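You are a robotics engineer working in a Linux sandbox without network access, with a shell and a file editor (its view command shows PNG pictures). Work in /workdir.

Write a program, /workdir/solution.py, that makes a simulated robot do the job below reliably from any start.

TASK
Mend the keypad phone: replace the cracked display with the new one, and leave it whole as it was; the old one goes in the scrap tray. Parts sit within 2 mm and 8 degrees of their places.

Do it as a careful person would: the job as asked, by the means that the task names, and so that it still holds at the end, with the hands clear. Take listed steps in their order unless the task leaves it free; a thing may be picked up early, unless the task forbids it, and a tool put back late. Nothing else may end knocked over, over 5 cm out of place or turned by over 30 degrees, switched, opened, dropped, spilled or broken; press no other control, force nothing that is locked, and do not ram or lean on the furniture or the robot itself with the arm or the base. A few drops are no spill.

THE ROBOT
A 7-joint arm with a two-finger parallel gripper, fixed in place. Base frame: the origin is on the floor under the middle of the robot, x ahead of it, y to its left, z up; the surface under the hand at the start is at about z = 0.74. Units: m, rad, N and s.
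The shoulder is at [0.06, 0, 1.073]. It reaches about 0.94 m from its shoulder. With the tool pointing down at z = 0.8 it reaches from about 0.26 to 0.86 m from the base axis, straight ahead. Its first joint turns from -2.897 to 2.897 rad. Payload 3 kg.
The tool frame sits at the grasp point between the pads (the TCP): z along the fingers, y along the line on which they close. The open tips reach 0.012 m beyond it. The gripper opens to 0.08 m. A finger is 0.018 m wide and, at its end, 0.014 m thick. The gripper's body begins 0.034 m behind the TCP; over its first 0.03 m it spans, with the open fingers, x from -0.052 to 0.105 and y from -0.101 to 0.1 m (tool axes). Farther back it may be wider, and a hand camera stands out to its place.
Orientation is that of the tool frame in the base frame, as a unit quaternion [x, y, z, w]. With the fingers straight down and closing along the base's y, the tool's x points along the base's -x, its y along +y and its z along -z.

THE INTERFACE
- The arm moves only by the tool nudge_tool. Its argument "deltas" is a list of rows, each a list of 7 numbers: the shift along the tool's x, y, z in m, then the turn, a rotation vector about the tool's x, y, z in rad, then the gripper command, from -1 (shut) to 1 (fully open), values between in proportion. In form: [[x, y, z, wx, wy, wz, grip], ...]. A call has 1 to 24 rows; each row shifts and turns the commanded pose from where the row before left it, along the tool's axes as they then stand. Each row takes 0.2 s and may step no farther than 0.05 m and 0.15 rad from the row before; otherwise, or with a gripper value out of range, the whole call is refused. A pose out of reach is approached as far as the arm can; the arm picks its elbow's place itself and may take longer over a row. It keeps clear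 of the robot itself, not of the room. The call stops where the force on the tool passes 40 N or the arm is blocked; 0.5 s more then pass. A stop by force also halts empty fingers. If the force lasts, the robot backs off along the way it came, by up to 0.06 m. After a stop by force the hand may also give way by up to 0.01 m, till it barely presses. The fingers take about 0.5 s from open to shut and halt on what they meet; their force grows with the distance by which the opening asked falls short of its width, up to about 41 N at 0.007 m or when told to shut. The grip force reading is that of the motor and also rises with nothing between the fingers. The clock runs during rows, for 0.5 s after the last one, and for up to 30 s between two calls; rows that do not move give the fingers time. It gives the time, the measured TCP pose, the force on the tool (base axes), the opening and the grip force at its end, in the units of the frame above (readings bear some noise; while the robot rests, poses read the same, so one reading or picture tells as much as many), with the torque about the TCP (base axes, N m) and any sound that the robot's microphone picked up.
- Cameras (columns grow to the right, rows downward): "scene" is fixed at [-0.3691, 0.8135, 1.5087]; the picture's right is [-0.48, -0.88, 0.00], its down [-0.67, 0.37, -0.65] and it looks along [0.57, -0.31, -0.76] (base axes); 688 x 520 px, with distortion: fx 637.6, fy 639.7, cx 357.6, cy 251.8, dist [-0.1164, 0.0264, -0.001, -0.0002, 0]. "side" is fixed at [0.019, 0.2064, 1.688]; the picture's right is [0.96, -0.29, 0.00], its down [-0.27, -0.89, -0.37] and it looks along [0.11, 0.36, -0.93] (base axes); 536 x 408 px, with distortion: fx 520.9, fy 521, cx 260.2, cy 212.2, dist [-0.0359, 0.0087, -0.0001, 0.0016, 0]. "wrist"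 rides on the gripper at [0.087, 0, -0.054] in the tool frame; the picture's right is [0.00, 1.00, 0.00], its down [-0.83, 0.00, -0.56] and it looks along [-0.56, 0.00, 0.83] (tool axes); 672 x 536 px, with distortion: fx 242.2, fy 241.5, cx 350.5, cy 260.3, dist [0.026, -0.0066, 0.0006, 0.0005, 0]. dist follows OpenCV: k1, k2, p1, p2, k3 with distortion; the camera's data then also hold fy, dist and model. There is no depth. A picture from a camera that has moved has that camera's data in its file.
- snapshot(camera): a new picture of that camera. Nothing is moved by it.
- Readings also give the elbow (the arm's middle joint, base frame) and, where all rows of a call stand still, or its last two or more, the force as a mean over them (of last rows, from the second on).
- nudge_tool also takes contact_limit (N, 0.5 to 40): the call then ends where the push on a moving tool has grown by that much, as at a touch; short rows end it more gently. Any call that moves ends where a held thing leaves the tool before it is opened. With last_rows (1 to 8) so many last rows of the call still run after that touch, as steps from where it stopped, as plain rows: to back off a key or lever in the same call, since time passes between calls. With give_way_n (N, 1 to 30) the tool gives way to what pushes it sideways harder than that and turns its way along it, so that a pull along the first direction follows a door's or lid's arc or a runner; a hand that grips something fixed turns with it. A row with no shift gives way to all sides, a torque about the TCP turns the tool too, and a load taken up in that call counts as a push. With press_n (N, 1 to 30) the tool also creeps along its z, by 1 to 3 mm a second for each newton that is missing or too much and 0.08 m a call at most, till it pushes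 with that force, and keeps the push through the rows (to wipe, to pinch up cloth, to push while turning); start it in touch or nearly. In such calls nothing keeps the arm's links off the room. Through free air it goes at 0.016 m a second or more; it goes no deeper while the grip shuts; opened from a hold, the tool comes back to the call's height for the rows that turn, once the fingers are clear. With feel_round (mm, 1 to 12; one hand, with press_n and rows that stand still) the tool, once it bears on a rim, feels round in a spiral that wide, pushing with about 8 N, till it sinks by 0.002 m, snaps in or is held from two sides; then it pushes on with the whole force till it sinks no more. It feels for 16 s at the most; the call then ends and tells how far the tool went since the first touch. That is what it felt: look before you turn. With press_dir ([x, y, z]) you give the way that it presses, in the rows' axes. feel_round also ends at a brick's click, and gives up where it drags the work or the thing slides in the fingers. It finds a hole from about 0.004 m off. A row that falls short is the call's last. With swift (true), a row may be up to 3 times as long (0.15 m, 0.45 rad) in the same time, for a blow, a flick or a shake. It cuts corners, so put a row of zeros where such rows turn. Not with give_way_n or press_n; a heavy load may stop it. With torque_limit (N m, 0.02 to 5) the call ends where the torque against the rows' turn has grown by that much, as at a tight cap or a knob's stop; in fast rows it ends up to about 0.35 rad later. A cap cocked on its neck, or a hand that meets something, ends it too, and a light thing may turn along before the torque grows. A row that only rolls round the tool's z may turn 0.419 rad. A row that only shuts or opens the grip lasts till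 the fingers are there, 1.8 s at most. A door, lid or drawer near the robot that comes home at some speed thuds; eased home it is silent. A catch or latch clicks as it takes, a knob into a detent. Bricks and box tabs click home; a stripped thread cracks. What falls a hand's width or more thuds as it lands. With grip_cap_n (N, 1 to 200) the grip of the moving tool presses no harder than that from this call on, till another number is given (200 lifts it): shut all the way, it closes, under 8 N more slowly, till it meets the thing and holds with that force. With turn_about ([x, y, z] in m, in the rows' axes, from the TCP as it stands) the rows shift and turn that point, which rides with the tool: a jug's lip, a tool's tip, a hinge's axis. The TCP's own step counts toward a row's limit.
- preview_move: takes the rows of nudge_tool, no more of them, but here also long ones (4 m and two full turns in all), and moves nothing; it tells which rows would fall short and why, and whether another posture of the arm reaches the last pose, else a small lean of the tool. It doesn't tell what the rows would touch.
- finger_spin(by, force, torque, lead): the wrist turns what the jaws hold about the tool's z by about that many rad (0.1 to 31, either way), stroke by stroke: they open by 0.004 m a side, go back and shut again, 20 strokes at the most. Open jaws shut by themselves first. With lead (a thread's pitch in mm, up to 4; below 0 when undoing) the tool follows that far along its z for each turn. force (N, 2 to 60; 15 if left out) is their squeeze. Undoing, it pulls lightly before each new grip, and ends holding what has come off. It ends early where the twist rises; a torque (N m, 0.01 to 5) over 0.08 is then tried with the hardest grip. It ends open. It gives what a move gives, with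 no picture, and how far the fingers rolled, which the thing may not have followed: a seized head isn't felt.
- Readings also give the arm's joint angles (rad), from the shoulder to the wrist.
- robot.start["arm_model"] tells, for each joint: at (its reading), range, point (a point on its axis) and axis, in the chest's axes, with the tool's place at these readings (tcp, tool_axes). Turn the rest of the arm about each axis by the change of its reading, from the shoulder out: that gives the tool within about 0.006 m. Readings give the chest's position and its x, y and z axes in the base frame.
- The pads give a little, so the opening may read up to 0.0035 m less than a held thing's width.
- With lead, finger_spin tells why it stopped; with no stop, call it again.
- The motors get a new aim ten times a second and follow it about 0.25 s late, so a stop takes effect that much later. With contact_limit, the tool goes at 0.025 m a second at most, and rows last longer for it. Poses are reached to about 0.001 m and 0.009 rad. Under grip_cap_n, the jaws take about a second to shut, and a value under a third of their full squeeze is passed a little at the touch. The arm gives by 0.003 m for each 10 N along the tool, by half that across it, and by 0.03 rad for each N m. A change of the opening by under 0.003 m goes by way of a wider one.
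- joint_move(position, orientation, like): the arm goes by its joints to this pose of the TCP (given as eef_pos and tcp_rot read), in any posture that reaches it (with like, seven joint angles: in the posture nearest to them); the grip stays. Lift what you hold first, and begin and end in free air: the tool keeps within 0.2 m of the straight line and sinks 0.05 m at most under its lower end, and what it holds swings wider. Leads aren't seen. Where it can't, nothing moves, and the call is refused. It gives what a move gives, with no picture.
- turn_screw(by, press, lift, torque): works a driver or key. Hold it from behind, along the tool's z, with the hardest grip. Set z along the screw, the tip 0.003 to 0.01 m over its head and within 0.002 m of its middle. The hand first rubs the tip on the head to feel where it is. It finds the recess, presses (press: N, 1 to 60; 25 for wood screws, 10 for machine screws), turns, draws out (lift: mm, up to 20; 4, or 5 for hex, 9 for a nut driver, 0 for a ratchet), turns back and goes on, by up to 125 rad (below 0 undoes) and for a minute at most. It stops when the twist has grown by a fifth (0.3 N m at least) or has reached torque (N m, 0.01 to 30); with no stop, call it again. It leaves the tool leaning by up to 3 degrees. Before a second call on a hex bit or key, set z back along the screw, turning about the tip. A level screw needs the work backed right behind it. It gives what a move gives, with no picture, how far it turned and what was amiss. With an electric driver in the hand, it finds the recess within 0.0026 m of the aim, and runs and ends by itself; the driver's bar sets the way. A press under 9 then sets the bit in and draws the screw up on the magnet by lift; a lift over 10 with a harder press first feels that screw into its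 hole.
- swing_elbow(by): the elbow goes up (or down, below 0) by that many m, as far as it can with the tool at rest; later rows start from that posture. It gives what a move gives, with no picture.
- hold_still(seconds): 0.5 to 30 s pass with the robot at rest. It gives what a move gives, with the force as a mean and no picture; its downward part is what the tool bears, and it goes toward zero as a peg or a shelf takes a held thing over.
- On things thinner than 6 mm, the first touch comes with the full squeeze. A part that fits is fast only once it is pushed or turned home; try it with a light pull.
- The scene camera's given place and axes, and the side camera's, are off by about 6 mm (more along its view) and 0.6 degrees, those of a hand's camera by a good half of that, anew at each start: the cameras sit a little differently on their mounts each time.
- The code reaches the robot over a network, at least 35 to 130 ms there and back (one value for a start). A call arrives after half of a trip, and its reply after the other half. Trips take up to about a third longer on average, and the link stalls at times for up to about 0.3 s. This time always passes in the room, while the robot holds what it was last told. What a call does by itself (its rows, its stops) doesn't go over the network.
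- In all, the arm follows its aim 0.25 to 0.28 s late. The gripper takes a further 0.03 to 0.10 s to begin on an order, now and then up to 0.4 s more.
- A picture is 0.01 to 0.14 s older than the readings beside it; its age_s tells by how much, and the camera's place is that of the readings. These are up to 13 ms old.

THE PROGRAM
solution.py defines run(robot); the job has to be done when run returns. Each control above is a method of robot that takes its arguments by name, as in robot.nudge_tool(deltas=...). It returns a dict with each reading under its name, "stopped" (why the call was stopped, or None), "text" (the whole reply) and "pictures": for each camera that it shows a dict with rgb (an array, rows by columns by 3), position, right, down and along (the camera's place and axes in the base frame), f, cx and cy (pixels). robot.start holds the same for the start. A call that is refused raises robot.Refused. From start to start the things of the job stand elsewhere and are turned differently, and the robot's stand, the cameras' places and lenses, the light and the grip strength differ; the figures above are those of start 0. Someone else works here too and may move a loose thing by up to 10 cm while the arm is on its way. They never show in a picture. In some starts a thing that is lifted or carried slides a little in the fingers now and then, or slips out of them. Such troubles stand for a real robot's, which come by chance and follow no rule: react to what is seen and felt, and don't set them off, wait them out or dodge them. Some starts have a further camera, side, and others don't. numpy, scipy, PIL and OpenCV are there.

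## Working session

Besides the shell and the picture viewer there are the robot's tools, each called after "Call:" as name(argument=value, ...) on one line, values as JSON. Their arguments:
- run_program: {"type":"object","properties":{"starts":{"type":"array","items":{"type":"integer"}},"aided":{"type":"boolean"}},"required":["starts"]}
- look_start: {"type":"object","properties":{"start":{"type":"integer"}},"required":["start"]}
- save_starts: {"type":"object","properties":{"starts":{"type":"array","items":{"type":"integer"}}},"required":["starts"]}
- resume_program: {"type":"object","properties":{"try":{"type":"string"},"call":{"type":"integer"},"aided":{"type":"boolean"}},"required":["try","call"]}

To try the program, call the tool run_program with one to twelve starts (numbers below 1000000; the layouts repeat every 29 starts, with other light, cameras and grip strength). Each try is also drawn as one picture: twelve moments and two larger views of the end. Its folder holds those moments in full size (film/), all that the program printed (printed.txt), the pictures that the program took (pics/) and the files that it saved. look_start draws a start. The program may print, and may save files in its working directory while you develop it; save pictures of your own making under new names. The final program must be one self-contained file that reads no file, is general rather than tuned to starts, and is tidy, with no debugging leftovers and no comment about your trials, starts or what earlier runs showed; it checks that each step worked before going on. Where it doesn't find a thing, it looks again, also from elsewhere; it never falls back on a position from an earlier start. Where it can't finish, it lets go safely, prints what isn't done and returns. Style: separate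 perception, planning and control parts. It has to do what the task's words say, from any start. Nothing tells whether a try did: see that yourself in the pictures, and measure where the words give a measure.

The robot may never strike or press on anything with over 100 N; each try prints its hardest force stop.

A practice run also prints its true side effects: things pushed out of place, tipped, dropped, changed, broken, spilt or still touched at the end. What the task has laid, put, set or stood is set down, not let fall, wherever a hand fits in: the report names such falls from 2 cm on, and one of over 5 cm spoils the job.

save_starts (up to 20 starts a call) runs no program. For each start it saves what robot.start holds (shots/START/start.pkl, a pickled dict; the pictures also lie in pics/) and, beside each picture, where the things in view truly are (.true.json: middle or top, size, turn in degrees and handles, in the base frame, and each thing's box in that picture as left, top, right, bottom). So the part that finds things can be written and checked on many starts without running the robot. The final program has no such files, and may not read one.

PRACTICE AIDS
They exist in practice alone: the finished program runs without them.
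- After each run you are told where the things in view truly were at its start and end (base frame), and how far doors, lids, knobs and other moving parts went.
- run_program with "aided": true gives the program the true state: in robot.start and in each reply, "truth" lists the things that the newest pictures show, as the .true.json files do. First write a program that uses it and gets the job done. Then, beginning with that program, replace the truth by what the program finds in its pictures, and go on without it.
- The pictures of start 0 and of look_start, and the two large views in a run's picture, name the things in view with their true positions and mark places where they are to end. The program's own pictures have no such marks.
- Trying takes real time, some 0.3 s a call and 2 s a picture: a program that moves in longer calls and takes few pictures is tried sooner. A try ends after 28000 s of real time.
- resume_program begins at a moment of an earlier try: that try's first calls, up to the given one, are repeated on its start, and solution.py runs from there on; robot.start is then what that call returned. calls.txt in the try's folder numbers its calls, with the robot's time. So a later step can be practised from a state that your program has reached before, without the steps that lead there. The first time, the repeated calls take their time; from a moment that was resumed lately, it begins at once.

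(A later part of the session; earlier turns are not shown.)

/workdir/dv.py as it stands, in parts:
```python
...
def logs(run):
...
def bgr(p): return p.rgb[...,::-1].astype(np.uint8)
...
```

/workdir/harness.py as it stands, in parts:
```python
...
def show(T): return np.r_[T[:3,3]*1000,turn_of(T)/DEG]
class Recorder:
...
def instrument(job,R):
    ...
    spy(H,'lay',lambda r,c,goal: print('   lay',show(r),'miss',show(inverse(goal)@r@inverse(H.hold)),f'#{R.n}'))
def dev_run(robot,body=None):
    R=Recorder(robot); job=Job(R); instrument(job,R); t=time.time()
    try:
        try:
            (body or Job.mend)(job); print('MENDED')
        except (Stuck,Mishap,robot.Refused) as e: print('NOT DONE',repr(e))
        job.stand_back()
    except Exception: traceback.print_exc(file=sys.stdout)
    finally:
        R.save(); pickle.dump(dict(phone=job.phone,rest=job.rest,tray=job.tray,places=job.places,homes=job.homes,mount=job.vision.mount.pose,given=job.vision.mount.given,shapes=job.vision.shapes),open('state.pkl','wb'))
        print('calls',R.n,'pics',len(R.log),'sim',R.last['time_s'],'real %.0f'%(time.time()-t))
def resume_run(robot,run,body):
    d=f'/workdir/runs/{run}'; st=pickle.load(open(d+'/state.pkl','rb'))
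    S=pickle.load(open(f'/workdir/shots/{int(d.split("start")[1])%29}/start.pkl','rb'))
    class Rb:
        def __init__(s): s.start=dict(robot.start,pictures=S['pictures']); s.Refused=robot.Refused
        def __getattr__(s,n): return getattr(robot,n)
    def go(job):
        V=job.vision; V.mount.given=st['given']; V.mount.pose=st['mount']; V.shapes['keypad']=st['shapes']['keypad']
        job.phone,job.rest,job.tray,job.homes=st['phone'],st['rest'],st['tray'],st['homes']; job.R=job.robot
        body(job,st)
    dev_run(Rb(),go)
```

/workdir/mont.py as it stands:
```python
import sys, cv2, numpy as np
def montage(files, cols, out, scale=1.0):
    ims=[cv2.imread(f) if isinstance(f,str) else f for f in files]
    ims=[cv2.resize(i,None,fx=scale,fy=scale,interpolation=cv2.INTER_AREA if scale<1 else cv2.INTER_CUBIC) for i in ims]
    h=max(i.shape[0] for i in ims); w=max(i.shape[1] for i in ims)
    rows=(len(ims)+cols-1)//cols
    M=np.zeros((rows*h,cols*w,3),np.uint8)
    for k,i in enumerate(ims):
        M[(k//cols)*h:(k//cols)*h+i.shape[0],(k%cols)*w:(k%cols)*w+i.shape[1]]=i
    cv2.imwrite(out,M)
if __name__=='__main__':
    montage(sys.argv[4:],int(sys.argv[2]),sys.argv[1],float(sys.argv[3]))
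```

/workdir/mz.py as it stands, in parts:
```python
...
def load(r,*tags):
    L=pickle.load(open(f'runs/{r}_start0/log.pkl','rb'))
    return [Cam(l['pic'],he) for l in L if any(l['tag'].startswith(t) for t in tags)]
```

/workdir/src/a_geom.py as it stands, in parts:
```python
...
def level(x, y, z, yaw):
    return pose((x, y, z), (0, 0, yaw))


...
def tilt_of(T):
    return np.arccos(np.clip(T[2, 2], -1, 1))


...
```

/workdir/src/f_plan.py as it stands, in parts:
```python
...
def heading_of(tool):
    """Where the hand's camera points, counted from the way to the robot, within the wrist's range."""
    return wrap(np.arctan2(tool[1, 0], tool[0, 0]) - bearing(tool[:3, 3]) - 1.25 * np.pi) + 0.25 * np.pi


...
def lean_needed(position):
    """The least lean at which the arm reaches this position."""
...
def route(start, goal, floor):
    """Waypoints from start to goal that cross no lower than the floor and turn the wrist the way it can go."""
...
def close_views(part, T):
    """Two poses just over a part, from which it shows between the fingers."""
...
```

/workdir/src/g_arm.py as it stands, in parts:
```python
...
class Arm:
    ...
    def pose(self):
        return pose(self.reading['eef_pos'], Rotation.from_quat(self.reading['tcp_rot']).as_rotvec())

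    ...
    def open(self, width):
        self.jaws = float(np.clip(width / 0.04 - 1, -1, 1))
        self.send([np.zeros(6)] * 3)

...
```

```bash
cd /workdir && for s in 4 8 13 2 28; do echo "--- $s"; grep -E "POP|pop t|snap t|^==|^The|locate (keypad|frame|display) vs phone" runs/021_start$s/printed.txt | cut -c1-170 | sed 's/stopped in row.*got/../' | awk '/^== set_aside cover/{next} {print}' | grep -vE "^== (set_aside|scrap|recover)" | head -34 | tail -30; done
```

```text
--- 4
   locate frame vs phone [-0.13 -0.57  0.59 -0.47 -0.07  0.13] m 0.92 s 1.00  
      #111 8  [570.6 470.2 790.7] F [-0.4, 0.1, 0.2] op 0.0389 15.5  pop t 189.2
   locate display vs phone [-0.18 -0.12  0.21  0.11 -0.04  0.03] m 0.97 s 1.00  crack 25.2
== install new display #154 t=259.1 pic 36
== install new display #185 t=311.1 pic 40
   locate display vs phone [ 0.32  0.22  0.15  0.09 -0.03 -0.02] m 0.97 s 1.00  crack 2.2
== install frame #189 t=316.0 pic 42
      #213 11 {'press_n': 2.5} [570.2 471.6 783.9] F [3.28, 2.13, 2.46] op 0.0391 15.8  snap t 354.4
== install frame #217 t=361.2 pic 46
   locate frame vs phone [-0.33 -0.31  0.08 -0.45 -0.39  0.08] m 0.83 s 1.00  
      #240 8  [570.  470.3 790.2] F [-0.1, -1.3, 0.0] op 0.039 15.9  pop t 392.7
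      #251 10 {'press_n': 2.5} [570.1 471.3 784.4] F [0.81, 0.24, 1.77] op 0.039 16.0  snap t 406.1
== install frame #256 t=415.8 pic 50
   locate frame vs phone [-0.12 -0.3   0.24  0.2  -0.79  0.33] m 0.77 s 1.00  
== install speaker #260 t=420.8 pic 52
== install keypad #264 t=427.6 pic 54
      #286 4 {'press_n': 2.5} [570.2 423.8 786.4] F [-0.1, -1.34, 1.41] op 0.0389 15.4  pop t 460.9
== install keypad #292 t=472.7 pic 58
   locate keypad vs phone [ 0.27 -0.25  0.17  0.17 -0.12  0.14] m 0.94 s 1.00  
      #314 13 {'contact_limit': 1.5} [570.  424.9 789.1] F [-1.2, -0.1, 0.1] op 0.0392 17.6 stopped in row 8: the force on the tool changed by as much as was asked; the c
== install keypad #321 t=516.8 pic 62
   locate keypad vs phone [ 0.35 -0.6   0.42 -0.05 -0.26  0.09] m 0.94 s 1.00  
== install keypad #351 t=563.0 pic 66
   locate keypad vs phone [ 0.15  0.32  0.27  0.09 -0.07  0.16] m 0.92 s 1.00  
== install keypad #379 t=605.0 pic 70
   locate keypad vs phone [ 0.45  0.24  0.2   0.23 -0.22  0.12] m 0.94 s 1.00  
== install keypad #405 t=645.4 pic 74
   locate keypad vs phone [ 0.33 -0.42  0.04  0.29 -0.1   0.09] m 0.95 s 1.00  
== install keypad #431 t=685.6 pic 78
   locate keypad vs phone [ 0.53  0.23  0.13  0.17 -0.39  0.05] m 0.88 s 1.00  
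--- 8
      #47 8  [520.1 499.1 789.9] F [0.6, 0.4, 0.2] op 0.0491 34.5  pop t 90.3
   locate keypad vs phone [-0.11 -0.12  0.09  0.06  0.16  0.11] m 0.96 s 1.00  
   locate frame vs phone [-0.13  0.    0.02  0.1  -0.36  0.06] m 0.88 s 1.00  
      #98 8  [520.  521.8 791.1] F [-0.3, -0.6, 0.2] op 0.0389 18.4  pop t 167.1
   locate display vs phone [-0.01 -0.29  0.08  0.07 -0.03  0.01] m 0.91 s 1.00  crack 34.6
== install new display #147 t=243.4 pic 34
The new display: it slipped out of the fingers; trying again.
== install new display #166 t=274.2 pic 37
== install new display #205 t=340.3 pic 46
   locate display vs phone [ 0.31 -0.15  0.28 -0.06 -0.02  0.03] m 0.91 s 1.00  crack 3.3
== install frame #209 t=345.2 pic 48
      #235 11 {'press_n': 2.5} [520.4 520.2 783.6] F [3.47, 1.26, 2.29] op 0.0388 18.8  snap t 385.0
== install frame #239 t=391.8 pic 52
   locate frame vs phone [-0.29 -0.17 -0.35 -0.14  0.44  0.29] m 0.88 s 1.00  
== install speaker #243 t=396.7 pic 54
== install keypad #247 t=402.6 pic 56
      #267 4 {'press_n': 2.5} [519.3 473.  787.3] F [-0.25, -2.45, 1.56] op 0.0392 17.7  pop t 433.2
== install keypad #273 t=446.1 pic 60
   locate keypad vs phone [ 0.28 -0.15  0.37  0.    0.11  0.04] m 0.96 s 1.00  
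== install rocker #277 t=451.0 pic 62
== install cover #281 t=457.0 pic 64
      #305 9 {'press_n': 2.5} [520.1 498.5 783.8] F [2.93, 5.3, 1.51] op 0.0499 35.7  snap t 494.5
== install cover #309 t=501.2 pic 68
--- 13
      #52 8  [519.5 500.4 789.4] F [-0.9, -1.2, -0.4] op 0.05 29.9  pop t 96.6
   locate keypad vs phone [ 0.2  -0.12  0.37 -0.    0.15  0.12] m 0.94 s 1.00  
   locate frame vs phone [-0.09 -0.35  0.51 -0.53  0.1   0.2 ] m 0.92 s 1.00  
      #105 8  [520.2 520.9 789.1] F [0.6, 0.1, 0.0] op 0.0389 17.7  pop t 178.3
   locate display vs phone [ 0.2  -0.    0.12  0.    0.06 -0.02] m 0.95 s 1.00  crack 25.7
== install new display #165 t=267.7 pic 34
== install new display #198 t=322.5 pic 38
   locate display vs phone [ 0.52 -0.04  0.36 -0.19 -0.28  0.4 ] m 0.95 s 1.00  crack 2.4
== install frame #202 t=327.5 pic 40
      #227 11 {'press_n': 2.5} [520.1 520.4 784.4] F [2.34, 1.24, 1.89] op 0.0387 18.1  snap t 365.7
== install frame #232 t=375.4 pic 44
   locate frame vs phone [-0.   -0.09  0.39 -0.54  0.12 -0.15] m 0.86 s 1.00  
== install speaker #236 t=380.6 pic 46
== install keypad #240 t=386.6 pic 48
      #270 13 {'contact_limit': 1.5} [520.7 473.3 786.9] F [-0.2, -0.3, -0.5] op 0.0391 17.2 stopped in row 8: the force on the tool changed by as much as was asked; the 
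== install keypad #277 t=441.5 pic 52
   locate keypad vs phone [ 0.46 -0.04 -0.15  0.06 -0.08 -0.11] m 0.93 s 1.00  
      #301 14 {'contact_limit': 1.5} [517.8 473.3 788.1] F [-0.1, 0.3, -0.3] op 0.0391 17.4 stopped in row 8: the force on the tool changed by as much as was asked; the c
== install keypad #308 t=487.8 pic 56
   locate keypad vs phone [ 0.48 -0.24  0.3  -0.13 -0.03  0.07] m 0.94 s 1.00  
== install rocker #312 t=492.8 pic 58
== install cover #316 t=498.9 pic 60
      #357 9 {'press_n': 2.5} [520.2 499.5 783.2] F [6.72, 5.92, 1.97] op 0.0498 30.6  snap t 555.5
== install cover #361 t=563.2 pic 64
--- 2
      #41 8  [269.5 550.3 790.3] F [0.2, -0.3, -0.2] op 0.0495 35.3  pop t 84.5
   locate keypad vs phone [ 0.17 -0.32  0.51 -0.02  0.1   0.09] m 0.94 s 1.00  
   locate frame vs phone [ 0.04 -0.37  0.45 -0.17 -0.42  0.07] m 0.86 s 1.00  
      #90 4 {'grip_cap_n': 4} [270.7 571.8 784.2] F [0.0, 0.28, 0.33] op 0.0393 4.0  pop t 156.5
   locate display vs phone [-0.12 -0.13 -0.16  0.12 -0.06  0.03] m 0.97 s 1.00  crack 41.0
== install new display #139 t=228.1 pic 34
== install new display #171 t=277.9 pic 38
   locate display vs phone [ 0.54 -0.    0.52 -0.28 -0.06 -0.  ] m 0.94 s 1.00  crack 2.7
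The new display: it slipped out of the fingers; trying again.
== install new display #196 t=309.8 pic 42
   locate display vs phone [-1.86 -1.77  1.45  0.07  0.03  0.1 ] m 0.95 s 1.00  crack 3.7
== install new display #225 t=353.8 pic 46
   locate display vs phone [ 0.3  -0.03  0.44 -0.13  0.13  0.02] m 0.95 s 1.00  crack 2.9
== install new display #251 t=394.7 pic 50
   locate display vs phone [ 0.38 -0.1   0.27 -0.18  0.01  0.03] m 0.94 s 1.00  crack 3.4
== install frame #255 t=399.6 pic 52
      #285 11 {'press_n': 2.5} [270.2 570.  783. ] F [2.4, 0.22, 2.52] op 0.0385 18.1  snap t 444.9
== install frame #289 t=451.6 pic 56
   locate frame vs phone [ 0.1  -0.46  0.64 -0.58 -0.06 -0.03] m 0.92 s 1.00  
== install speaker #293 t=456.6 pic 58
== install keypad #297 t=462.6 pic 60
== install keypad #323 t=504.5 pic 64
   locate keypad vs phone [ 0.37 -0.18  0.34  0.04  0.22  0.14] m 0.95 s 1.00  
== install rocker #327 t=509.5 pic 66
== install cover #331 t=515.5 pic 68
      #359 10 {'press_n': 12} [270.2 550.3 786.4] F [-1.05, -0.22, 11.6] op 0.0493 35.1  snap t 557.5
== install cover #362 t=562.4 pic 72
--- 28
      #45 8  [580.5 409.4 791. ] F [-0.5, 0.0, 0.3] op 0.0497 32.7  pop t 85.6
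   locate keypad vs phone [-0.1  -0.2   0.4   0.02 -0.18  0.02] m 0.90 s 1.00  
   locate frame vs phone [-0.12 -0.32  0.12 -0.31  0.18  0.31] m 0.91 s 1.00  
      #91 4 {'grip_cap_n': 4} [595.4 426.  783.5] F [0.12, 0.02, -0.04] op 0.0394 4.9  pop t 152.2
      #93 4 {'grip_cap_n': 4} [595.7 425.8 783.8] F [0.38, -0.15, 0.87] op 0.0392 5.0  snap t 155.1
      #95 8  [595.5 425.1 790.5] F [0.6, -0.5, -0.2] op 0.0387 19.3  pop t 158.6
   locate display vs phone [-0.07 -0.32  0.05 -0.3  -0.22  0.05] m 0.95 s 1.00  crack 20.7
== install new display #138 t=216.7 pic 34
== install new display #167 t=262.9 pic 38
   locate display vs phone [ 0.33 -0.14  0.51 -0.77 -0.38 -0.05] m 0.92 s 1.00  crack 1.6
== install new display #201 t=310.0 pic 42
   locate display vs phone [ 0.31 -0.26  0.12 -0.35 -0.06  0.09] m 0.93 s 1.00  crack 1.9
== install frame #205 t=314.8 pic 44
      #230 11 {'press_n': 2.5} [594.9 425.4 784.1] F [2.81, -0.72, 2.81] op 0.0387 20.8  snap t 352.5
== install frame #234 t=359.3 pic 48
   locate frame vs phone [-0.08 -0.63  0.4  -0.54  0.02  0.03] m 0.88 s 1.00  
== install speaker #238 t=364.3 pic 50
== install keypad #242 t=370.1 pic 52
== install keypad #275 t=420.7 pic 56
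   locate keypad vs phone [ 0.34 -0.02  0.61 -0.02  0.04  0.13] m 0.91 s 1.00  
== install rocker #279 t=425.5 pic 58
== install cover #283 t=431.3 pic 60
      #305 9 {'press_n': 2.5} [579.6 409.6 783.5] F [5.82, 3.0, 1.86] op 0.0497 32.9  snap t 465.4
== install cover #309 t=472.4 pic 64
```

```bash
cd /workdir && for s in 10 2 8 4 9 25; do echo "--- $s"; grep -B5 -A7 -E "^The " runs/021_start$s/printed.txt | cut -c1-190 | sed 's/; the commanded pose.*one//' | grep -vE "^== |slide " ; done; grep -hE "(snap|pop).*(snap|pop)" runs/*/printed.txt | head -5
```

```text
--- 10
   locate display vs guess [-0.36  0.21  0.17  0.04  0.02 -0.01] m 0.99 s 1.00 [289.41 591.46 757.2 ] crack 3.0
      truth new display ([0.289, 0.592, 0.755], 15.0, 0, [0.753, 0.757])
   grasp #154 miss [-0.6   0.58  0.65  0.16  0.02 -0.08] [288.7 591.9 766.3] F [0.05, -0.13, -0.14] op 0.0351 18.6   t 245.3
      #156 7  [288.5 592.4 781.2] F [0.7, 0.8, 0.4] op 0.0148 0.0 stopped in row 3: the held thing left the tool  t 248.7
The new display: it slipped out of the fingers; trying again.
   locate display vs guess [ 0.3   0.29  0.03  0.04 -0.02  0.07] m 1.00 s 1.00 [289.63 591.81 757.24] crack 2.4
      truth new display ([0.29, 0.592, 0.755], 15.0, 0, [0.753, 0.757])
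   grasp #169 miss [-0.16 -0.11  0.65  0.11 -0.23  0.08] [289.7 592.  766.3] F [0.13, -0.24, 0.16] op 0.0354 18.4   t 267.5
   held display vs prior [-0.    0.11  0.28  0.04  0.14 -0.02] m 0.85 op 0.0354 room -0.33
   held display vs prior [ 0.01 -0.16  0.11 -0.04 -0.02  0.  ] m 0.85 op 0.0354 room -0.42
The new display: it sits too high in the fingers to be seated; trying again.
   lay [-74.14 678.4  753.04  -0.    -0.04   0.31] miss [-0.49 -0.56 -0.29  0.04  0.   -0.27] #179
   locate display vs guess [ 0.02  0.24 -0.09  0.23 -0.03  0.04] m 1.00 s 1.00 [-74.23 700.12 757.13] crack 2.9
      truth new display ([-0.074, 0.7, 0.755], 0.0, 0, [0.753, 0.757])
   grasp #195 miss [ 0.93  0.87  0.55 -0.24  0.08 -0.14] [-75.1 699.2 766.4] F [-0.13, -0.14, 0.05] op 0.0353 18.0   t 305.8
   held display vs prior [ 0.01  0.06  0.16  0.37 -0.09  0.08] m 0.93 op 0.0353 room -0.13
--- 2
      truth new display ([0.271, 0.571, 0.772], 0.0, 0, [0.77, 0.774])
   grasp #187 miss [ 0.8   0.52  0.15 -0.   -0.16  0.1 ] [270.3 570.3 784. ] F [-0.57, -0.16, -0.09] op 0.035 18.7   t 299.5
   held display vs prior [-0.    0.48  0.13  0.09 -0.1   0.27] m 0.86 op 0.035 room 0.33
   held display vs prior [ 0.   -0.09  0.07 -0.03  0.01  0.02] m 0.86 op 0.035 room 0.26
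      #194 2  [269.3 569.1 790.7] F [-0.5, -0.7, -0.2] op 0.016 0.0 stopped in row 2: the held thing left the tool  t 307.4
The new display: it slipped out of the fingers; trying again.
   locate display vs phone [-1.86 -1.77  1.45  0.07  0.03  0.1 ] m 0.95 s 1.00  crack 3.7
      truth new display ([0.268, 0.569, 0.773], 0.0, 0, [0.771, 0.775])
   grasp #210 miss [ 1.02 -0.07  0.   -0.05 -0.01  0.04] [268.5 568.3 785.6] F [-0.3, -0.14, -0.02] op 0.035 17.7   t 330.3
   held display vs prior [-0.02  0.18  0.07 -0.29  0.65  0.05] m 0.87 op 0.035 room 0.33
   held display vs prior [ 0.   -0.11  0.08 -0.05  0.1   0.01] m 0.86 op 0.035 room 0.21
--- 8
   locate display vs guess [-0.01 -0.15  0.12 -0.08 -0.14 -0.08] m 0.98 s 1.00 [665.57 417.71 757.1 ] crack 3.4
      truth new display ([0.665, 0.418, 0.755], 13.0, 0, [0.753, 0.757])
   grasp #160 miss [ 0.22  0.01  0.25 -0.02  0.16 -0.06] [665.6 417.5 766.9] F [-0.1, -0.06, 0.04] op 0.0352 18.1   t 265.2
   held display vs prior [ 0.13  0.43  0.4   0.46  1.   -0.37] m 0.85 op 0.0352 room -0.37
      #164 10  [518.5 520.6 801.8] F [-0.84, 0.14, -0.63] op 0.0157 0.2 stopped in row 10: the held thing left the tool  t 272.0
The new display: it slipped out of the fingers; trying again.
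   locate display vs guess [ 0.32  0.44 -1.61  1.5  -0.16 -2.23] m 0.34 s 1.00 [665.79 418.11 755.49] crack 1.2
      truth new display ([0.532, 0.514, 0.773], 3.0, 0, [0.771, 0.775])
   candidates display [(np.float64(0.95), [532.0, 513.0, 776.0], 3), (np.float64(0.76), [668.0, 546.0, 748.0], 132), (np.float64(0.51), [325.0, 584.0, 757.0], -1), (np.float64(0.5), [366.0, 
   locate display vs guess [-0.13  0.31 -0.41  0.48  0.04  0.04] m 0.97 s 1.00 [531.66 513.53 775.22] crack 3.7
      truth new display ([0.532, 0.514, 0.773], 3.0, 0, [0.771, 0.775])
--- 4
      truth front cover ([0.45, 0.491, 0.757], 0.0, 0, [0.753, 0.761])
   locate keypad vs phone [-0.16 -0.61  0.89 -0.05 -0.05  0.11] m 0.93 s 1.00  
      truth keypad ([0.57, 0.422, 0.774], 0.0, 0, [0.77, 0.778])
   grasp #64 miss [-0.7  -0.63 -1.06 -0.37 -0.21 -0.04] [570.7 422.1 787.2] F [-1.64, 0.03, 1.81] op 0.0353 18.1   t 119.5
The keypad: it slipped out of the fingers; trying again.
   locate keypad vs phone [-0.28 -0.16  0.35  0.1   0.03  0.15] m 0.95 s 1.00  
      truth keypad ([0.57, 0.422, 0.774], 0.0, 0, [0.77, 0.778])
   grasp #78 miss [-0.08  0.17 -0.15 -0.08  0.24  0.  ] [569.8 421.9 785.4] F [0.22, -0.03, 0.1] op 0.0394 15.7   t 141.2
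   held keypad vs prior [-0.11  0.32  0.39  0.43 -0.03  0.14] m 0.85 op 0.0394 room 0.74
   lay [375.6  554.28 753.43   0.18   0.05  -0.27] miss [-0.01 -0.74 -0.29 -0.05 -0.18  0.34] #86
--- 9
   locate display vs guess [ 0.27  0.31 -0.2  -0.14 -0.13  0.03] m 0.88 s 1.00 [665.61 597.16 748.23] crack 25.9
      truth cracked display ([0.666, 0.597, 0.746], 134.0, 0, [0.744, 0.748])
   locate display vs guess [-0.23  0.17  0.06  0.11  0.27 -0.03] m 1.00 s 0.79 [642.97 420.28 757.36] crack 0.7
      truth new display ([0.643, 0.42, 0.755], 14.0, 0, [0.753, 0.757])
The new display: something is in the way of the fingers; trying again.
   locate display vs guess [  4.77  -7.49  -0.15   0.13  -0.35 -17.18] m 0.97 s 1.00 [649.34 414.11 757.18] crack 3.3
      truth new display ([0.65, 0.414, 0.755], -4.0, 0, [0.753, 0.757])
   grasp #166 miss [-0.58  0.07 -0.15  0.07 -0.25 -0.1 ] [649.3 414.7 767.3] F [0.01, -0.09, 0.32] op 0.0352 15.4   t 263.2
   held display vs prior [-0.11 -0.19  0.07 -0.29 -0.12 -0.41] m 0.83 op 0.0352 room 0.65
   held display vs prior [-0.01 -0.1   0.07 -0.1  -0.09 -0.  ] m 0.88 op 0.0352 room 0.55
--- 25
   locate display vs guess [-0.04  0.38 -0.1   0.33 -0.54 -0.09] m 0.98 s 1.00 [673.18 192.45 757.15] crack 2.4
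      truth new display ([0.674, 0.192, 0.755], -8.0, 0, [0.753, 0.757])
   grasp #166 miss [ 0.94 -0.26  0.25  0.34  0.14  0.27] [673.3 191.5 766.9] F [-0.37, -0.02, 0.17] op 0.0351 19.6   t 249.9
   held display vs prior [-0.29 -0.52  0.51 -0.18  0.2   0.19] m 0.92 op 0.0351 room -0.20
   held display vs prior [-0.03 -0.19  0.16 -0.02  0.08  0.1 ] m 0.89 op 0.0351 room -0.39
The new display: it sits too high in the fingers to be seated; trying again.
   lay [497.03 462.81 753.67  -0.08   0.18 -45.16] miss [-0.5   0.19 -0.67 -0.13  0.14  0.14] #176
   locate display vs guess [-0.15  0.38 -0.57 -0.08  0.08  0.11] m 1.00 s 1.00 [512.45 478.34 757.16] crack 2.6
      truth new display ([0.513, 0.478, 0.755], -45.0, 0, [0.753, 0.757])
   grasp #187 miss [ 0.06 -0.28 -0.55 -0.04  0.11 -0.08] [512.6 478.1 767.7] F [0.13, -0.38, -0.09] op 0.0351 19.6   t 282.3
   held display vs prior [-0.27  0.16  0.41 -0.09 -0.23 -0.06] m 0.98 op 0.0351 room 0.70
   #173 8 {'press_n': 15} [120.1 600.2 783.4] F [0.65, -1.71, 15.08] M [-0.26, -0.22, 0.0] op 0.0498 39.7  snap, pop t 268.7
    home [ 0.03  0.44 -0.31  0.17 -0.39 -0.07] corner [0.1  0.41 0.03] [120.1 600.2 783.4] F [0.65, -1.71, 15.08] M [-0.26, -0.22, 0.0] op 0.0498 39.7  snap, pop t 268.7
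180 ['pop', 'pop', 'snap', 'snap', 'pop', 'pop']
139 ['pop', 'snap', 'pop', 'snap', 'pop', 'snap', 'pop', 'snap', 'pop', 'snap', 'pop', 'snap']
```

```bash
cd /workdir && sed -n '180,198p' runs/021_start10/calls.txt | cut -c1-250; grep -n -B3 -A1 "^The new" runs/021_start9/printed.txt | cut -c1-120;  sed -n '138,156p' runs/021_start9/calls.txt | cut -c1-200; cat > t15.py <<'E'
from dv import *
V,P,st=logs('021_start9')
ps=[p for p in P if p.tag=='install new display'][:4]
for p in ps: print(p.n,p.opening,show(p.tool),heading_of(p.tool),[ (t['centre'],t['yaw']) for t in p.truth if 'display' in t['name'] and t['name'][0] in 'nd' and 'frame' not in t['name']])
montage([bgr(p) for p in ps],4,'v/a.png',0.7)
E
python t15.py
```

```text
180 285.8 s nudge_tool
181 285.9 s snapshot
182 288.7 s nudge_tool
183 288.8 s snapshot
184 290.2 s nudge_tool
185 292.2 s nudge_tool
186 293.8 s nudge_tool
187 294.8 s nudge_tool
188 295.8 s nudge_tool
189 296.8 s nudge_tool
190 297.8 s nudge_tool
191 298.8 s nudge_tool
192 300.8 s nudge_tool
193 302.2 s nudge_tool
194 304.4 s nudge_tool
195 305.8 s nudge_tool
196 308.0 s nudge_tool
197 310.0 s nudge_tool
198 310.1 s snapshot
52-== install new display #142 t=226.2 pic 34
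53-   locate display vs guess [-0.23  0.17  0.06  0.11  0.27 -0.03] m 1.00 s 0.79 [642.97 420.28 757.36] crack 0.7
54-      truth new display ([0.643, 0.42, 0.755], 14.0, 0, [0.753, 0.757])
55:The new display: something is in the way of the fingers; trying again.
56-== recover new display #150 t=241.0 pic 36
138 223.6 s nudge_tool
139 224.4 s nudge_tool
140 224.4 s snapshot
141 226.2 s nudge_tool
142 226.3 s snapshot
143 231.8 s nudge_tool
144 232.7 s nudge_tool
145 232.9 s snapshot
146 235.9 s nudge_tool
147 235.9 s snapshot
148 237.2 s nudge_tool
149 239.0 s nudge_tool
150 241.0 s nudge_tool
151 242.3 s nudge_tool
152 243.5 s nudge_tool
153 244.8 s nudge_tool
154 244.9 s snapshot
155 247.7 s nudge_tool
156 247.8 s snapshot
145 0.0419 [ 540.5   455.8   838.     52.87 -160.17   -6.64] -0.11037277068180007 [([0.643, 0.42, 0.755], 14.0), ([0.643, 0.42, 0.746], 11.0)]
147 0.0419 [ 567.8   418.2   820.2   131.86 -111.84  -11.75] 1.0433714759085282 [([0.643, 0.42, 0.755], 14.0), ([0.643, 0.42, 0.746], 11.0)]
154 0.042 [ 645.6   433.5   814.8  -109.93  142.2     0.59] 0.6789563406276224 [([0.65, 0.414, 0.755], -4.0), ([0.645, 0.423, 0.746], 11.0)]
156 0.042 [ 634.9   428.6   814.5  -164.73   72.31   -0.01] 1.673680735361427 [([0.65, 0.414, 0.755], -4.0), ([0.645, 0.423, 0.746], 11.0)]
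```

View /workdir/v/a.png

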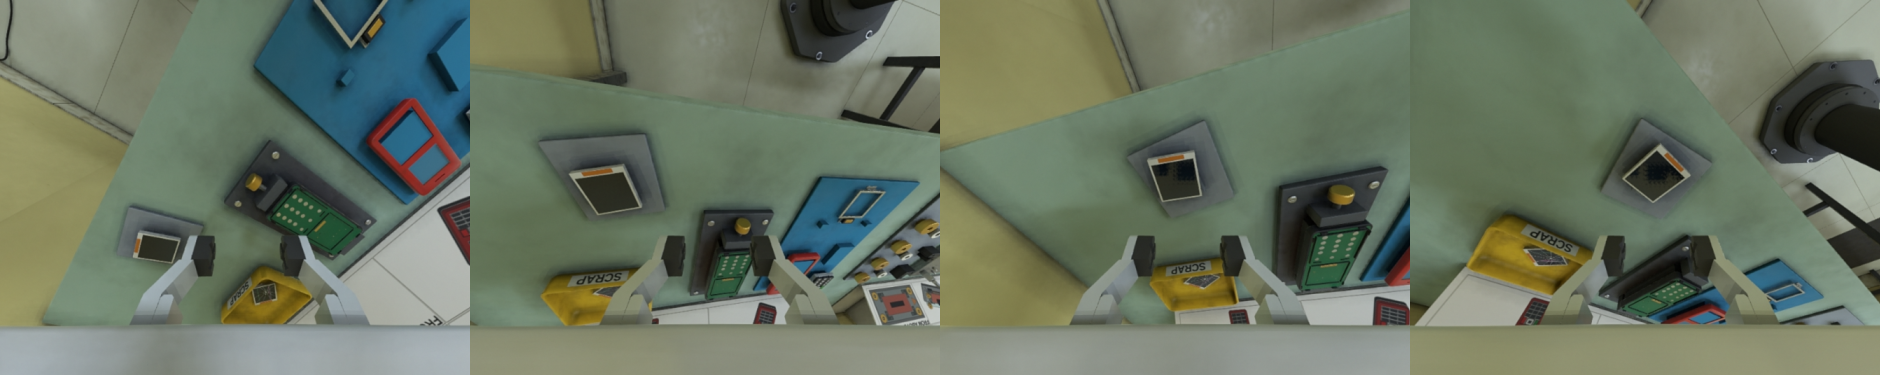

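```bash
cd /workdir && python - <<'E'
s=open('harness.py').read()
s=s.replace('''def dev_run(robot,body=None):
    R=Recorder(robot); job=Job(R); instrument(job,R); t=time.time()
''','''def dev_run(robot,body=None,quiet=True):
    out=sys.stdout
    if quiet: sys.stdout=open('dev.txt','w',buffering=1)
    R=Recorder(robot); job=Job(R); instrument(job,R); t=time.time()
''')
s=s.replace('''        print('calls',R.n,'pics',len(R.log),'sim',R.last['time_s'],'real %.0f'%(time.time()-t))
''','''        print('calls',R.n,'pics',len(R.log),'sim',R.last['time_s'],'real %.0f'%(time.time()-t))
        if quiet: sys.stdout=out; print(''.join(open('dev.txt').readlines()[-2:])[-200:])
''')
s=s.replace("def resume_run(robot,run,body):","def resume_run(robot,run,body,quiet=True):").replace("    dev_run(Rb(),go)","    dev_run(Rb(),go,quiet)")
s=s.replace("job.phone,job.rest,job.tray,job.homes=st['phone'],st['rest'],st['tray'],st['homes']","job.phone,job.rest,job.tray=st['phone'],st['rest'],st['tray']").replace("homes=job.homes,","")
open('harness.py','w').write(s)
E
cat > solution.py <<'E'
import sys; sys.path.insert(0,'/workdir')
from harness import *
def body(job,st):
    a=job.arm
    g=level(0.643,0.42,0.753,14*DEG)@pose((0,-0.0215,0)); v=close_views(PARTS['new display'],g)[0]
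    print('from',show(a.aim),heading_of(a.aim)); 
    pts=route(a.aim,v,LOOK_HEIGHT-0.005)
    for p in pts: print('  wp',show(p),heading_of(p),lean_needed(p[:3,3]))
    rows=[];s=a.aim
    for p in pts: rows+=a.rows(s,p,0.04); s=p
    D=[[float(x) for x in r]+[a.jaws] for r in rows]
    print(len(D),job.robot.preview_move(deltas=D[:24])['text'])
    r=job.robot.nudge_tool(deltas=D[:24]); print(r['text'],r['stopped'],list(r))
def run(robot): resume_run(robot,'021_start9',body,False)
E
```

```text
(no output)
```

Call:
resume_program(try="021_start9", call=142)

```text
start 9: the program ran to its end; ended at 233 s after 4 calls; force stops 0; side effects: none; picture: runs/022_start9/film.png
truly, at the start (base frame, m): new display middle [0.643, 0.42, 0.755], turned 14.0 degrees; keypad middle [0.52, 0.522, 0.774], turned 0.0 degrees; menu rocker middle [0.52, 0.538, 0.777], turned 0.0 degrees; display frame middle [0.52, 0.575, 0.773], turned 0.0 degrees; front cover middle [0.52, 0.55, 0.774], turned 0.0 degrees; cracked display middle [0.52, 0.571, 0.772], turned 0.0 degrees; scrap top [0.675, 0.605, 0.744], turned 0.0 degrees
truly, at the end (base frame, m): new display middle [0.643, 0.42, 0.755], turned 14.0 degrees; ear speaker middle [0.365, 0.467, 0.749], turned 0.0 degrees; keypad middle [0.324, 0.628, 0.757], turned 0.0 degrees; menu rocker middle [0.323, 0.643, 0.76], turned 0.0 degrees; display frame middle [0.365, 0.443, 0.748], turned 0.0 degrees; front cover middle [0.401, 0.59, 0.757], turned 0.0 degrees; cracked display middle [0.666, 0.597, 0.746], turned 134.0 degrees; scrap top [0.675, 0.605, 0.744], turned 0.0 degrees; scrap tray middle [0.675, 0.605, 0.751], turned 0.0 degrees; display rest middle [0.643, 0.42, 0.746], turned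 11.0 degrees; keypad phone leaflet middle [0.523, 0.784, 0.873], turned 1.0 degrees; work rest middle [0.365, 0.535, 0.75], turned 0.0 degrees
from [ 646.7   571.5   819.6  -178.36  -11.45   -6.62] 2.4969532576559024
  wp [ 646.03  431.61  815.    110.02 -142.47   -0.  ] 0.6803423794594181 0.0
17 every row is in reach
time_s: 229.3
eef_pos: [0.6453, 0.4307, 0.8154]
tcp_rot: [-0.611, 0.792, 0.0, 0.001]
contact_force: [-0.1, 0.1, 0.0]
ft_torque: [0.0, -0.03, -0.02]
opening: 0.042
gripper_force: 0.1
joint angles: [0.757, 0.88, -0.159, 1.415, 0.161, 0.855, -0.763]
elbow: [0.284, 0.1927, 1.2108]
joints allow a turn about the tool's z of: [3.142, -3.316]
chest position: [-0.0002, -0.0001, 1.0729]
chest axes: [[1.0, 0.0, 0.0], [0.0, 1.0, 0.0], [0.0, 0.0, 1.0]] None ['stopped', 'text', 'time_s', 'eef_pos', 'tcp_rot', 'contact_force', 'ft_torque', 'opening', 'gripper_force', 'joint angles', 'elbow', "joints allow a turn about the tool's z of", 'chest position', 'chest axes', 'pictures']
MENDED
calls 4 pics 0 sim 233.3 real 5
```

```bash
cd /workdir && cat > t15.py <<'E'
from dv import *
for run in ('021_start9','021_start11','021_start4'):
    L=pickle.load(open(f'runs/{run}/log.pkl','rb'))
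    for l in L:
        if l['tag']=='scrap old display':
            s=l['state']; T=pose(s['eef_pos'],Rotation.from_quat(s['tcp_rot']).as_rotvec())
            print(run,l['n'],show(T)[:3],'head %.2f lean %.2f'%(heading_of(T),np.pi-tilt_of(T)),np.array(s['joint angles']),s.get("joints allow a turn about the tool's z of"))
S=pickle.load(open('shots/9/start.pkl','rb')); print([j['range'] for j in S['arm_model']['joints']] if 'joints' in S['arm_model'] else S['arm_model'])
E
python t15.py; sed -n '128,143p' runs/021_start9/calls.txt
```

```text
021_start9 102 [613.2 544.4 849.4] head 0.00 lean 0.00 [ 0.69  1.02  0.14  1.06 -0.14  1.07  0.06] [2.269, -3.84]
021_start9 104 [525.4 581.7 815. ] head 0.17 lean 0.00 [ 0.75  0.95  0.2   1.29 -0.2   0.92 -0.08] [2.443, -3.84]
021_start9 106 [513.3 581.1 814.3] head 1.17 lean 0.00 [ 0.64  0.95  0.37  1.34 -0.38  0.92 -0.98] [3.491, -2.793]
021_start9 127 [519.5 569.9 799.9] head 0.68 lean 0.01 [ 0.68  0.94  0.28  1.37 -0.3   0.86 -0.53] [2.967, -3.316]
021_start9 129 [663.6 593.9 806.2] head 3.14 lean 0.36 [ 0.48  1.3   0.58  0.9  -0.74  0.74 -2.88] [5.411, -0.698]
021_start9 137 [642.7 560.6 833.7] head 1.30 lean 0.04 [ 0.66  1.26  0.28  0.68 -0.32  1.2  -1.2 ] [3.316, -2.443]
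021_start9 140 [636.4 573.  826.5] head 1.98 lean 0.04 [ 0.74  1.34  0.14  0.53 -0.18  1.24 -1.94] [4.014, -1.745]
021_start9 142 [647.8 571.2 818.9] head 2.55 lean 0.08 [ 0.78  1.36  0.01  0.53 -0.05  1.18 -2.53] [4.712, -1.047]
021_start11 111 [602.8 551.2 851.4] head 0.00 lean 0.00 [ 0.8   1.   -0.01  1.08  0.01  1.06 -0.01] [2.269, -3.84]
021_start11 113 [525.9 581.3 815.1] head 0.18 lean 0.00 [ 0.86  0.94  0.05  1.29 -0.05  0.91 -0.15] [2.443, -3.84]
021_start11 115 [515.  582.  814.6] head 1.16 lean 0.00 [ 0.76  0.93  0.21  1.33 -0.21  0.9  -1.05] [3.491, -2.793]
021_start11 137 [520.1 570.7 800.3] head 0.68 lean 0.00 [ 0.8   0.93  0.13  1.36 -0.13  0.86 -0.61] [2.967, -3.316]
021_start11 139 [628.6 578.7 804. ] head 3.14 lean 0.13 [ 0.55  1.24  0.49  0.9  -0.55  0.97 -2.96] [5.411, -0.698]
021_start11 147 [603.8 552.9 849.6] head 0.00 lean 0.01 [ 0.76  1.01  0.07  1.08 -0.07  1.05  0.03] [2.269, -3.84]
021_start11 150 [630.7 579.8 816. ] head 2.79 lean 0.11 [ 0.59  1.25  0.44  0.82 -0.48  1.04 -2.63] [4.887, -1.047]
021_start11 152 [629.8 579.8 814.5] head 3.34 lean 0.11 [ 0.56  1.26  0.51  0.82 -0.55  1.05 -3.17] [5.585, -0.524]
021_start4 124 [673.8 471.7 850.6] head -0.00 lean 0.00 [ 0.62  1.    0.05  1.07 -0.05  1.06  0.02] [2.269, -3.84]
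021_start4 126 [575.3 482.6 816.5] head 0.32 lean 0.00 [ 0.64  0.81  0.13  1.54 -0.14  0.8  -0.24] [2.793, -3.84]
021_start4 128 [565.9 482.2 813.5] head 1.31 lean 0.00 [ 0.51  0.82  0.3   1.57 -0.31  0.8  -1.13] [3.84, -2.793]
021_start4 140 [569.6 471.6 800.4] head 0.82 lean 0.00 [ 0.57  0.82  0.21  1.59 -0.22  0.76 -0.69] [3.316, -3.316]
021_start4 142 [684.8 480.7 799.4] head 3.14 lean 0.01 [ 0.39  1.24  0.54  0.89 -0.58  1.12 -2.94] [5.411, -0.698]
021_start4 150 [673.2 472.2 850.1] head -0.00 lean 0.00 [ 0.6   1.    0.1   1.08 -0.09  1.06  0.04] [2.269, -3.84]
021_start4 152 [667.4 481.9 815.4] head 2.09 lean 0.00 [ 0.43  1.11  0.41  1.04 -0.43  1.06 -1.92] [4.363, -1.745]
021_start4 154 [672.7 474.2 814.9] head 3.10 lean 0.00 [ 0.35  1.15  0.55  1.04 -0.57  1.09 -2.88] [5.411, -0.873]
{'at': [0.12357, -0.32254, 0.00681, 2.42601, 0.00244, 1.03795, 0.12881], 'range': [[-2.86234, 2.86234], [-1.72788, 1.72788], [-2.86234, 2.86234], [0.10472, 3.03687], [-2.86234, 2.86234], [-0.57596, 3.12414], [-3.64774, 2.07694]], 'point': [[0.06, 0.0, 0.0], [0.06, 0.0, 0.0], [-0.0394, -0.0123, 0.2997], [0.0382, -0.0021, 0.3259], [0.4078, 0.0459, 0.2019], [0.4078, 0.0459, 0.2019], [0.495, 0.0572, 0.0949]], 'axis': [[0.0, 0.0, 1.0], [-0.1232, 0.9924, 0.0], [-0.3145, -0.0391, 0.9484], [-0.1296, 0.9916, -0.0021], [0.8543, 0.1106, -0.508], [-0.1284, 0.9917, 0.0], [0.0001, 0.0, -1.0]], 'slides': [False, False, False, False, False, False, False], 'tcp': [0.495, 0.0572, -0.0051], 'tool_axes': [[-1.0, 0.0, -0.0001], [0.0, 1.0, 0.0], [0.0001, 0.0, -1.0]]}
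128 208.6 s nudge_tool
129 208.6 s snapshot
130 210.0 s nudge_tool
131 211.8 s nudge_tool
132 213.7 s nudge_tool
133 215.1 s nudge_tool
134 216.4 s nudge_tool
135 219.6 s nudge_tool
136 221.3 s nudge_tool
137 221.4 s snapshot
138 223.6 s nudge_tool
139 224.4 s nudge_tool
140 224.4 s snapshot
141 226.2 s nudge_tool
142 226.3 s snapshot
143 231.8 s nudge_tool
```

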